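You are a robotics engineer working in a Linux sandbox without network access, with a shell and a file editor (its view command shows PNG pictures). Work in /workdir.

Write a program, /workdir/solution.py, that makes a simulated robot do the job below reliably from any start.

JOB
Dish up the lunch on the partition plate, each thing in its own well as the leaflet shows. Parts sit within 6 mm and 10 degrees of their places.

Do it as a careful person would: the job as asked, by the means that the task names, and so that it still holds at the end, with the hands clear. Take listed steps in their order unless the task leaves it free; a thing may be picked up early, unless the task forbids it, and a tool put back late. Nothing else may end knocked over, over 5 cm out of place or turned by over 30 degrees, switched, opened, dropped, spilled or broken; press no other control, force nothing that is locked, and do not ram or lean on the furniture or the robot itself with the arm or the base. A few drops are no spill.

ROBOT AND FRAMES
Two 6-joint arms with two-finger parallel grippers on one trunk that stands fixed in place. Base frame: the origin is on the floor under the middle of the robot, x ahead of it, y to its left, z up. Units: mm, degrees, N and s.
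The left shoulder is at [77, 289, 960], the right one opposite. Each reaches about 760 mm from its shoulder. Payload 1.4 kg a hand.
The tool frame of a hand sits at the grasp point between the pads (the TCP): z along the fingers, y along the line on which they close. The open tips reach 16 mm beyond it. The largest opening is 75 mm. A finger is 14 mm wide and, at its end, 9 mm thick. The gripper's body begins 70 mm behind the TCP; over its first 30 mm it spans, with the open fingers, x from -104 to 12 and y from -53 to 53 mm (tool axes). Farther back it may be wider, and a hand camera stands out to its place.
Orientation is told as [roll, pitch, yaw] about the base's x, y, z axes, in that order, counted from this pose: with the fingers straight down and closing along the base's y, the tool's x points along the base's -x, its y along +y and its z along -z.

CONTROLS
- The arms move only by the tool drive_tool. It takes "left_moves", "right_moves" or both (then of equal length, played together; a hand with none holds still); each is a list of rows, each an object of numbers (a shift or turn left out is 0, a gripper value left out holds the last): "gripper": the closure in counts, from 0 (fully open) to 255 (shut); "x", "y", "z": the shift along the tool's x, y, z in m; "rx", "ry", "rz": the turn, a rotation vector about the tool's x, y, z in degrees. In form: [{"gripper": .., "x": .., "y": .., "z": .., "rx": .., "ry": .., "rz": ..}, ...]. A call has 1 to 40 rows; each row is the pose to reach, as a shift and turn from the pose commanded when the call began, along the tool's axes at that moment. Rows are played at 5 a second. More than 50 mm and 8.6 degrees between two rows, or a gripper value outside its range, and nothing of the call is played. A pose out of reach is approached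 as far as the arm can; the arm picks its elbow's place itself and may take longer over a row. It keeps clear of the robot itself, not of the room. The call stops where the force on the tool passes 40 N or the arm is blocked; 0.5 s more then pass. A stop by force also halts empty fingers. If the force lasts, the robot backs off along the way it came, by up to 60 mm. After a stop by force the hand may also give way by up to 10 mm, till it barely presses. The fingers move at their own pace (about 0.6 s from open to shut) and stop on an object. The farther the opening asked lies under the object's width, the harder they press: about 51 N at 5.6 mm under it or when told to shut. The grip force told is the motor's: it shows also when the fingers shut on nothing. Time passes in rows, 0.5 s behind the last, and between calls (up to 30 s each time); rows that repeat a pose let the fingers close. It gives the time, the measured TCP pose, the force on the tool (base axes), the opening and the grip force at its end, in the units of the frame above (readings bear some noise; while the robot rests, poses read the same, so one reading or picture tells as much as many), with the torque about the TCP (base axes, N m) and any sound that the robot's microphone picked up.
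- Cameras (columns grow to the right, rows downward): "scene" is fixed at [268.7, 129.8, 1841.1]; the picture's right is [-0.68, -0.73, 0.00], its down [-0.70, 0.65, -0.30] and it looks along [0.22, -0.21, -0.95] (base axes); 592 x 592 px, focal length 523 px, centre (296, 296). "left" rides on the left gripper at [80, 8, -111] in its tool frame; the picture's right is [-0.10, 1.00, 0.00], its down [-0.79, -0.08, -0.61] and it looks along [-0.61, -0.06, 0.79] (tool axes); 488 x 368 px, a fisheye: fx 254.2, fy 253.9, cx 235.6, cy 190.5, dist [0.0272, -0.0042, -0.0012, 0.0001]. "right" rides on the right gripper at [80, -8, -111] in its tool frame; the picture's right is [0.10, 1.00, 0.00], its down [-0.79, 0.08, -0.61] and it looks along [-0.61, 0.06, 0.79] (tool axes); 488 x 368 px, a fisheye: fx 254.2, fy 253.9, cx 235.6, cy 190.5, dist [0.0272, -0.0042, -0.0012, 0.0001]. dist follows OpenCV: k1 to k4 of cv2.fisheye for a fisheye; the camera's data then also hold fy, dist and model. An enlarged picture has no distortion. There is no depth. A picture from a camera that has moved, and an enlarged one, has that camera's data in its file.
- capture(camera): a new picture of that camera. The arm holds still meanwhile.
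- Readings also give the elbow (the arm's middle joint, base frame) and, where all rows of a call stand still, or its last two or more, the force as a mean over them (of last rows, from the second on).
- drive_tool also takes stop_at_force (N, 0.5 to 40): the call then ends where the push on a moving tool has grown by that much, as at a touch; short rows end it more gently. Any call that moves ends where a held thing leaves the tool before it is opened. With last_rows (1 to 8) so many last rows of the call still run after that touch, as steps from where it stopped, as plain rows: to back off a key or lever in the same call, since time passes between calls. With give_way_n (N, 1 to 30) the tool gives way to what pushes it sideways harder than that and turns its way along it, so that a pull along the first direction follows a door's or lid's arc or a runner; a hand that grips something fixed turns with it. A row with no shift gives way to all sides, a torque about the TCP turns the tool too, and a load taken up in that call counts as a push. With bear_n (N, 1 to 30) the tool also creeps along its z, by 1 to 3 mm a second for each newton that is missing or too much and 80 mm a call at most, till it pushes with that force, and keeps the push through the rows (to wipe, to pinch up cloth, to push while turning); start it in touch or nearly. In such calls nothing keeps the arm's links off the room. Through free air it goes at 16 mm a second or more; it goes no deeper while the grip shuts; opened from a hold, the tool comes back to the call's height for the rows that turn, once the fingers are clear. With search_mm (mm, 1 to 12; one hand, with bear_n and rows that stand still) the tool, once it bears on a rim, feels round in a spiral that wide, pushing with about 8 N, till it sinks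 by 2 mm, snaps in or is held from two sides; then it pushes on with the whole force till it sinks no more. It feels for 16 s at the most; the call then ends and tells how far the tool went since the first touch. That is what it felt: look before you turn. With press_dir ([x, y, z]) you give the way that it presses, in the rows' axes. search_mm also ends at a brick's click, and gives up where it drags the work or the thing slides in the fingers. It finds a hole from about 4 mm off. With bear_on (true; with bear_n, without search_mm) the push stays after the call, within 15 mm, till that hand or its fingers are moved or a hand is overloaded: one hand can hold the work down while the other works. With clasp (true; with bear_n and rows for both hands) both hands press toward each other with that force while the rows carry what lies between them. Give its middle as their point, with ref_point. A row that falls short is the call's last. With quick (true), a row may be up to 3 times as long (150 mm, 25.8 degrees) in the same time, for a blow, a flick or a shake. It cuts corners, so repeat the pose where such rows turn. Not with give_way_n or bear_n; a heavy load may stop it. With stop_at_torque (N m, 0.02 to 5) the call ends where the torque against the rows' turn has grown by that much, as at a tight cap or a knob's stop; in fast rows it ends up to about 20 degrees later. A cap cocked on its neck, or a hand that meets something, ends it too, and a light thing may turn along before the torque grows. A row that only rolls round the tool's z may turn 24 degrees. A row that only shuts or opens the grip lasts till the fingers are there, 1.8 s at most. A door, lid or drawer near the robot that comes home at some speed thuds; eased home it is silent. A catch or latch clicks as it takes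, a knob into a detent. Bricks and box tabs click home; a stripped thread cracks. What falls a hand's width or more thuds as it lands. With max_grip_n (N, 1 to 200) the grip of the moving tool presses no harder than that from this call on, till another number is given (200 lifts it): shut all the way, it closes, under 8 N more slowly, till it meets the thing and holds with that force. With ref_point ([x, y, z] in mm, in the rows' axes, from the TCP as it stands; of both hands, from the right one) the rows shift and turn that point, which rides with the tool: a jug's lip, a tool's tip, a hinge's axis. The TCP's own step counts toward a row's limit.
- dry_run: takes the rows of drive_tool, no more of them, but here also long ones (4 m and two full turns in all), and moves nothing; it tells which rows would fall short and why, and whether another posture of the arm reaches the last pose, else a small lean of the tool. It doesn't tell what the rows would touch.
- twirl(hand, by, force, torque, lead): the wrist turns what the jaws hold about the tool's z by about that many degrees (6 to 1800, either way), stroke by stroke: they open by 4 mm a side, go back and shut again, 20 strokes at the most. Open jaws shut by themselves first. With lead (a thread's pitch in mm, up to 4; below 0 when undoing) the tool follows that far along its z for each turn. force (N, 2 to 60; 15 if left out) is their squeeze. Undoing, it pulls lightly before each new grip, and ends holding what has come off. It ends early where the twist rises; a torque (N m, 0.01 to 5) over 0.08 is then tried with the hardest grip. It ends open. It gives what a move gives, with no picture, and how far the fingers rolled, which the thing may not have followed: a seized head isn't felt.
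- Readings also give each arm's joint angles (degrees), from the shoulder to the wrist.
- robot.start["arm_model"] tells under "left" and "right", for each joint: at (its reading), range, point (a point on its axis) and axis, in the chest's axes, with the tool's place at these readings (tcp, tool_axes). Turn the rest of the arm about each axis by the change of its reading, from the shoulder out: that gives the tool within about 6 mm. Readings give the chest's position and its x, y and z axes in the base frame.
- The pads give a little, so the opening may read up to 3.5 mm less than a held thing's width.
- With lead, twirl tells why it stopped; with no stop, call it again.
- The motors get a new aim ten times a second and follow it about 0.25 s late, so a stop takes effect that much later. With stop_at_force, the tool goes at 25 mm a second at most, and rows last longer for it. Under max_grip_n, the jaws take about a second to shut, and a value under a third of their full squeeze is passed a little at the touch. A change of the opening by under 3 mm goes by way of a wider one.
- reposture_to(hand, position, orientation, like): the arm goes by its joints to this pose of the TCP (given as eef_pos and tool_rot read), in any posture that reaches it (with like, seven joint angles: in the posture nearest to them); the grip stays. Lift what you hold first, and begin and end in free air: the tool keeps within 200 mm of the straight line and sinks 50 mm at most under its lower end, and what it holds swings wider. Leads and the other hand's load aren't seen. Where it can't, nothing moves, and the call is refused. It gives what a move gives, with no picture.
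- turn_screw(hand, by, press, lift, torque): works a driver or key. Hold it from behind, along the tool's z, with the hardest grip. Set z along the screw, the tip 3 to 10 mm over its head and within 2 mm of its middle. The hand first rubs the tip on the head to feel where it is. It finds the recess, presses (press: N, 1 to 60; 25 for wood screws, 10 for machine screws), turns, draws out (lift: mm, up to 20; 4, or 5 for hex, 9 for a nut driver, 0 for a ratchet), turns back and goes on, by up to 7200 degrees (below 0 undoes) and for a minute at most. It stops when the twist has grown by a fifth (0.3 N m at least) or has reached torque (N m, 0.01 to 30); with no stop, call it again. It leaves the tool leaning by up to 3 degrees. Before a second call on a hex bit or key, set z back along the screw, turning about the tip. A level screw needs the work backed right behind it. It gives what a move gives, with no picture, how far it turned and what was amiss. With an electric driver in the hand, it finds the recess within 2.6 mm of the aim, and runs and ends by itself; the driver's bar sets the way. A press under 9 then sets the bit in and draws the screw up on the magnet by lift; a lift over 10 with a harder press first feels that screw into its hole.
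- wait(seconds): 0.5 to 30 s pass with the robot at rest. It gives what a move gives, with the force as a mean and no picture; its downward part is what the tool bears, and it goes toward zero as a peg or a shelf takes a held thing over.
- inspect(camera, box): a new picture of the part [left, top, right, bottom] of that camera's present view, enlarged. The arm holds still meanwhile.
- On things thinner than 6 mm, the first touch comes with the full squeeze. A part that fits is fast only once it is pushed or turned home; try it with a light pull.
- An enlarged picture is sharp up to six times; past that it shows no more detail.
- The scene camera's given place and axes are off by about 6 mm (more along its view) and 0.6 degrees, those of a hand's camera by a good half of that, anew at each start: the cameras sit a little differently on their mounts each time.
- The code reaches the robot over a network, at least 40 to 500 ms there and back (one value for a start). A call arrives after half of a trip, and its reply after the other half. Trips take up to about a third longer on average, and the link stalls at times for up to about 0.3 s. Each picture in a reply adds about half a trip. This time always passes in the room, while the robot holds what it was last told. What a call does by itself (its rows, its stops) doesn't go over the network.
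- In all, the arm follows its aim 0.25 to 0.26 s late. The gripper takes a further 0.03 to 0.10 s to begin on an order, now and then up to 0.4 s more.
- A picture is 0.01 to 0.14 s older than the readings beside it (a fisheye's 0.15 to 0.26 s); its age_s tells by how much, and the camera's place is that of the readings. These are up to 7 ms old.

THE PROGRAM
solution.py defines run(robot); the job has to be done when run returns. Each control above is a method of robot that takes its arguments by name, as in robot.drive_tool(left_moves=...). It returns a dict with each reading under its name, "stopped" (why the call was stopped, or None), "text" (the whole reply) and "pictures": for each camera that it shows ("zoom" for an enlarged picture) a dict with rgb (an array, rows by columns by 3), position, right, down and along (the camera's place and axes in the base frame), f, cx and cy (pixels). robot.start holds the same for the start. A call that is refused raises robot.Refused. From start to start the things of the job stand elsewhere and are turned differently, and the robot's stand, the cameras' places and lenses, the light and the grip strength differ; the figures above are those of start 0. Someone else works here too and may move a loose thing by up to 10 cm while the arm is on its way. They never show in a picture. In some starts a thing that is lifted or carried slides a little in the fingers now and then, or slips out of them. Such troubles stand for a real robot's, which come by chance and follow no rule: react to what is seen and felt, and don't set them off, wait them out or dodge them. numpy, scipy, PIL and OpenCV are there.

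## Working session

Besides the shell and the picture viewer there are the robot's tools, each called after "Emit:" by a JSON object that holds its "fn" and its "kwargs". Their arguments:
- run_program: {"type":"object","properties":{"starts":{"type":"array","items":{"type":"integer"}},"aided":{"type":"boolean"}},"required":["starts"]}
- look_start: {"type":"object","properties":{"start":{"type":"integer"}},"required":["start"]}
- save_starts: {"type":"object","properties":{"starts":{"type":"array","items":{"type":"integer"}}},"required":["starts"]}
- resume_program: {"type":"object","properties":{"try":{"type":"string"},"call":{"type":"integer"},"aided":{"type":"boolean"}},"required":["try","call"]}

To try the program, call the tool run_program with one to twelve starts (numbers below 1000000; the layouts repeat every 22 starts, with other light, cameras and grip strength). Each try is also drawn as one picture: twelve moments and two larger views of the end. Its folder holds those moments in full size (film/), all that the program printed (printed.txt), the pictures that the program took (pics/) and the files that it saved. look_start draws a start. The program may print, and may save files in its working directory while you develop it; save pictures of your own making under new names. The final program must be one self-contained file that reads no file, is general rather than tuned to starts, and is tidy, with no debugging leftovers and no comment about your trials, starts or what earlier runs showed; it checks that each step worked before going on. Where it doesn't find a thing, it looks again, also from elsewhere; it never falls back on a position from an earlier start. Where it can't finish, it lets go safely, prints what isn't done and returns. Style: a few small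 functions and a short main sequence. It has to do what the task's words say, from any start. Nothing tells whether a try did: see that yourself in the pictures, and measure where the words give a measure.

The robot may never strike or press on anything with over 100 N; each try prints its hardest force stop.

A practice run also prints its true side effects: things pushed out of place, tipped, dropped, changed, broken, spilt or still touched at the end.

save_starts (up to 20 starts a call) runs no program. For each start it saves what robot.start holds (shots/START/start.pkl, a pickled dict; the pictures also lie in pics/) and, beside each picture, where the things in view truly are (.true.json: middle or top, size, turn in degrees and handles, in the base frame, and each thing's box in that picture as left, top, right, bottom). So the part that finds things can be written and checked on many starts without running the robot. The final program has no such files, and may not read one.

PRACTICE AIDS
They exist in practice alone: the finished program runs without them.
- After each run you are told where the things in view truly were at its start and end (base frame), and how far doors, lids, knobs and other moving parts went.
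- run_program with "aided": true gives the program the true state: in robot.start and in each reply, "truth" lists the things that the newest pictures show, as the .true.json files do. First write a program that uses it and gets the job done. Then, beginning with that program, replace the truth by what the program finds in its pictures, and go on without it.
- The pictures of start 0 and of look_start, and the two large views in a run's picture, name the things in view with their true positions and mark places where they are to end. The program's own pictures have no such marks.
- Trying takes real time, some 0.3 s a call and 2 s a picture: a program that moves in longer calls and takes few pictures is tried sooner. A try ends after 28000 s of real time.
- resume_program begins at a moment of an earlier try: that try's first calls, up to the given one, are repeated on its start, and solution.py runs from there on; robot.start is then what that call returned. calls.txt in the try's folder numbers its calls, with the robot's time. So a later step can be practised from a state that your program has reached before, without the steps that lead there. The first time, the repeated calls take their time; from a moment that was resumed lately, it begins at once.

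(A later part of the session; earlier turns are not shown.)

```bash
cd /workdir; grep -n "def inspect" -A28 solution.py; grep -n -E "^(LAYOUT|MENU|WELLS|ORDER)" -A22 solution.py | head -60; ls runs | head -20
```

```text
1407:    def inspect(self):
1408-        """Look over the whole plate, and unmark the things that no longer seem to be in their wells."""
1409-        corners = carry(self.plate, np.array([[60, 90, 15], [-70, 90, 15], [-70, -90, 15], [60, -90, 15]]))
1410-        views = [view for corner in corners for view in self.look_at(corner, (0,))]
1411-        hidden = [thing.under for thing in self.things if thing.placed]
1412-        for thing in self.things:
1413-            if thing.placed and thing not in hidden:
1414-                best = best_views(views, thing.kind, thing.pose, 1) or views
1415-                self.refit_plate(best)
1416-                found = self.reexamine(best, thing)
1417-                thing.placed = found.score > SURE and self.in_place(replace(thing, pose=found.pose))
1418-
1419-
1420-# ---------------------------------------------------------------- picking and placing
1421-
1422-def backed(tool, distance):
1423-    """The tool moved up by that much, in the plane between its fingers."""
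1424-    way = UP - tool[2, 1] * tool[:3, 1]
1425-    return shift(*way * distance / way[2]) @ tool
1426-
1427-
1428-def clear_of(thing, tool):
1429-    """The tool moved up till its fingertips are over the thing."""
1430-    return backed(tool, thing.kind.heights(thing.pose).max() - tool[2, 3] + 32)
1431-
1432-
1433-def squared(hold):
1434-    """The hold on the spoon once the closing fingers have turned it square to them."""
1435-    return HANDLE @ turn("z", 90 - (bearing(hold[:3, 1]) + 90) % 180) @ inv(HANDLE) @ hold
404:WELLS = {  # x (away from the spoon's slot), y and radius, in the plate's frame
405-    "dal": (99.3, 144, 27.7), "rasam": (99.3, 72, 27.7), "greens": (99.3, 0, 27.7),
406-    "curd": (99.3, -72, 27.7), "tumbler": (99.3, -144, 27.7), "rice": (-12.5, 0, 52.6),
407-    "spice": (25.4, -135, 29.2), "cashew": (-50.5, -135, 29.2), "vadai": (25.4, 135, 31.7),
408-    "cake": (-50.5, 135, 31.7), "left ball": (-112, 135, 17.7), "right ball": (-112, -135, 17.7)}
409-SLOT = (-112, 0)
410-
411-
412-def plate_curves():
413-    wells = [Curve(circle(radius, 0, x, y, int(radius)), hollow_edge) for x, y, radius in WELLS.values()]
414-    bend = circle(19.3, count=16)
415-    corners = np.vstack([np.roll(bend, -4 * k, 0)[:5] + [*(PLATE_HALF - 18) * signs, 0]
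416-                         for k, signs in enumerate([(1, 1), (-1, 1), (-1, -1), (1, -1)])])
417-    border = np.vstack([np.linspace(a, b, int(norm(b - a) / 9) + 1, endpoint=False)
418-                        for a, b in zip(corners, np.roll(corners, -1, 0))])
419-    return wells + [Curve(border[::-1], hollow_edge)]
420-
421-
422-PLATE_CURVES = plate_curves()
423-
424-
425-def level(pose):
426-    """The plate's pose with its height and levelness put right."""
008_start0
008_start11
008_start2
008_start6
008_start7
008_start9
009_start0
010_start0
011_start8
015_start0
015_start11
015_start4
015_start6
015_start7
015_start9
017_start0
017_start12
017_start13
017_start14
017_start3
```

```bash
cd /workdir && grep -n -i "Thing(" -B3 -A12 solution.py | sed -n 1,70p; for s in 100 101 102 103 104 105; do echo $s; cat runs/026_start$s/printed.txt; done; ls runs/008_start0/pics | head -30
```

```text
659-    """The leaflet's steps, in their order."""
660-    steps = [(DAL, "dal"), (RASAM, "rasam"), (GREENS, "greens"), (CURD, "curd"), (TUMBLER, "tumbler"), (RICE, "rice"),
661-             (SPICE, "spice"), (CASHEW, "cashew"), (VADAI, "vadai"), (CAKE, "cake")]
662:    things = [Thing(kind, shift(*WELLS[well][:2], -WELL_DEPTH)) for kind, well in steps]
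663:    things += [Thing(under.kind, under.well @ shift(z=under.kind.height), under) for under in things[-2:]]
664:    things += [Thing(SPOON, shift(*SLOT, -WELL_DEPTH))]
665:    return things + [Thing(BALL, shift(*WELLS[well][:2], -WELL_DEPTH)) for well in ("left ball", "right ball")]
666-
667-
668-# ---------------------------------------------------------------- finding things
669-
670-def is_lying(kind, pose):
671-    return kind is TUMBLER and slant(pose) > 45
672-
673-
674-def best_views(views, kind, pose, count=3):
675-    """The sharpest of the views that have the thing in sight."""
676-    outline = carry(pose, circle(min(kind.radius, 30), kind.face, count=12))
677-    worth = [sharpness(view.camera[:3, 3] - outline[0]) * max(len(view.tones(outline)) - 7, 0) for view in views]
--
1076-        if self.thing:
1077-            self.thing.pose = self.tool() @ inv(self.hold)
1078-        if self.thing and "left the tool" in (reply["stopped"] or ""):
1079:            self.lose_thing()
1080-        elif self.aim is not aim:
1081-            self.balked.append(aim)
1082-        if reply["stopped"]:
1083-            raise Mishap(reply["stopped"])
1084-
1085:    def lose_thing(self):
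1086-        """It has slipped out, so it will lie somewhere under the hand."""
1087-        thing, self.thing = self.thing, None
1088-        thing.pose = shift(z=PLATE_TOP - 5 - thing.kind.heights(thing.pose).min()) @ thing.pose
1089-
1090-    def set_fingers(self, opening, squeeze=200):
1091-        self.drive([self.aim] * 2, opening, max_grip_n=squeeze)
1092-
1093-    def within_reach(self, tools, limit=1.0):
1094-        """The poses, each drawn in toward the shoulder as far as it takes."""
1095-        inward = -Posture(self.hand, tools).out
1096-        pulls = np.arange(0, 200 if self.strain(tools).max() > limit else 1, 2.0)
1097-        drawn = twist(np.multiply.outer(pulls, np.c_[inward, 0 * inward])) @ tools
100
101
102
103
tumbler: stopped in row 20 (left hand): the held thing left the tool; the commanded pose is now the measured one
104
dal cup: stopped in row 10 (left hand): the held thing left the tool; the commanded pose is now the measured one
dal cup: it is not where it was
curd cup: stopped in row 1 (left hand): the held thing left the tool; the commanded pose is now the measured one
vadai: stopped in row 4 (right hand): the held thing left the tool; the commanded pose is now the measured one
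105
cashew cup: it is not where it was
vadai: stopped in row 11 (right hand): the held thing left the tool; the commanded pose is now the measured onels: cannot access 'runs/008_start0/pics': No such file or directory
```

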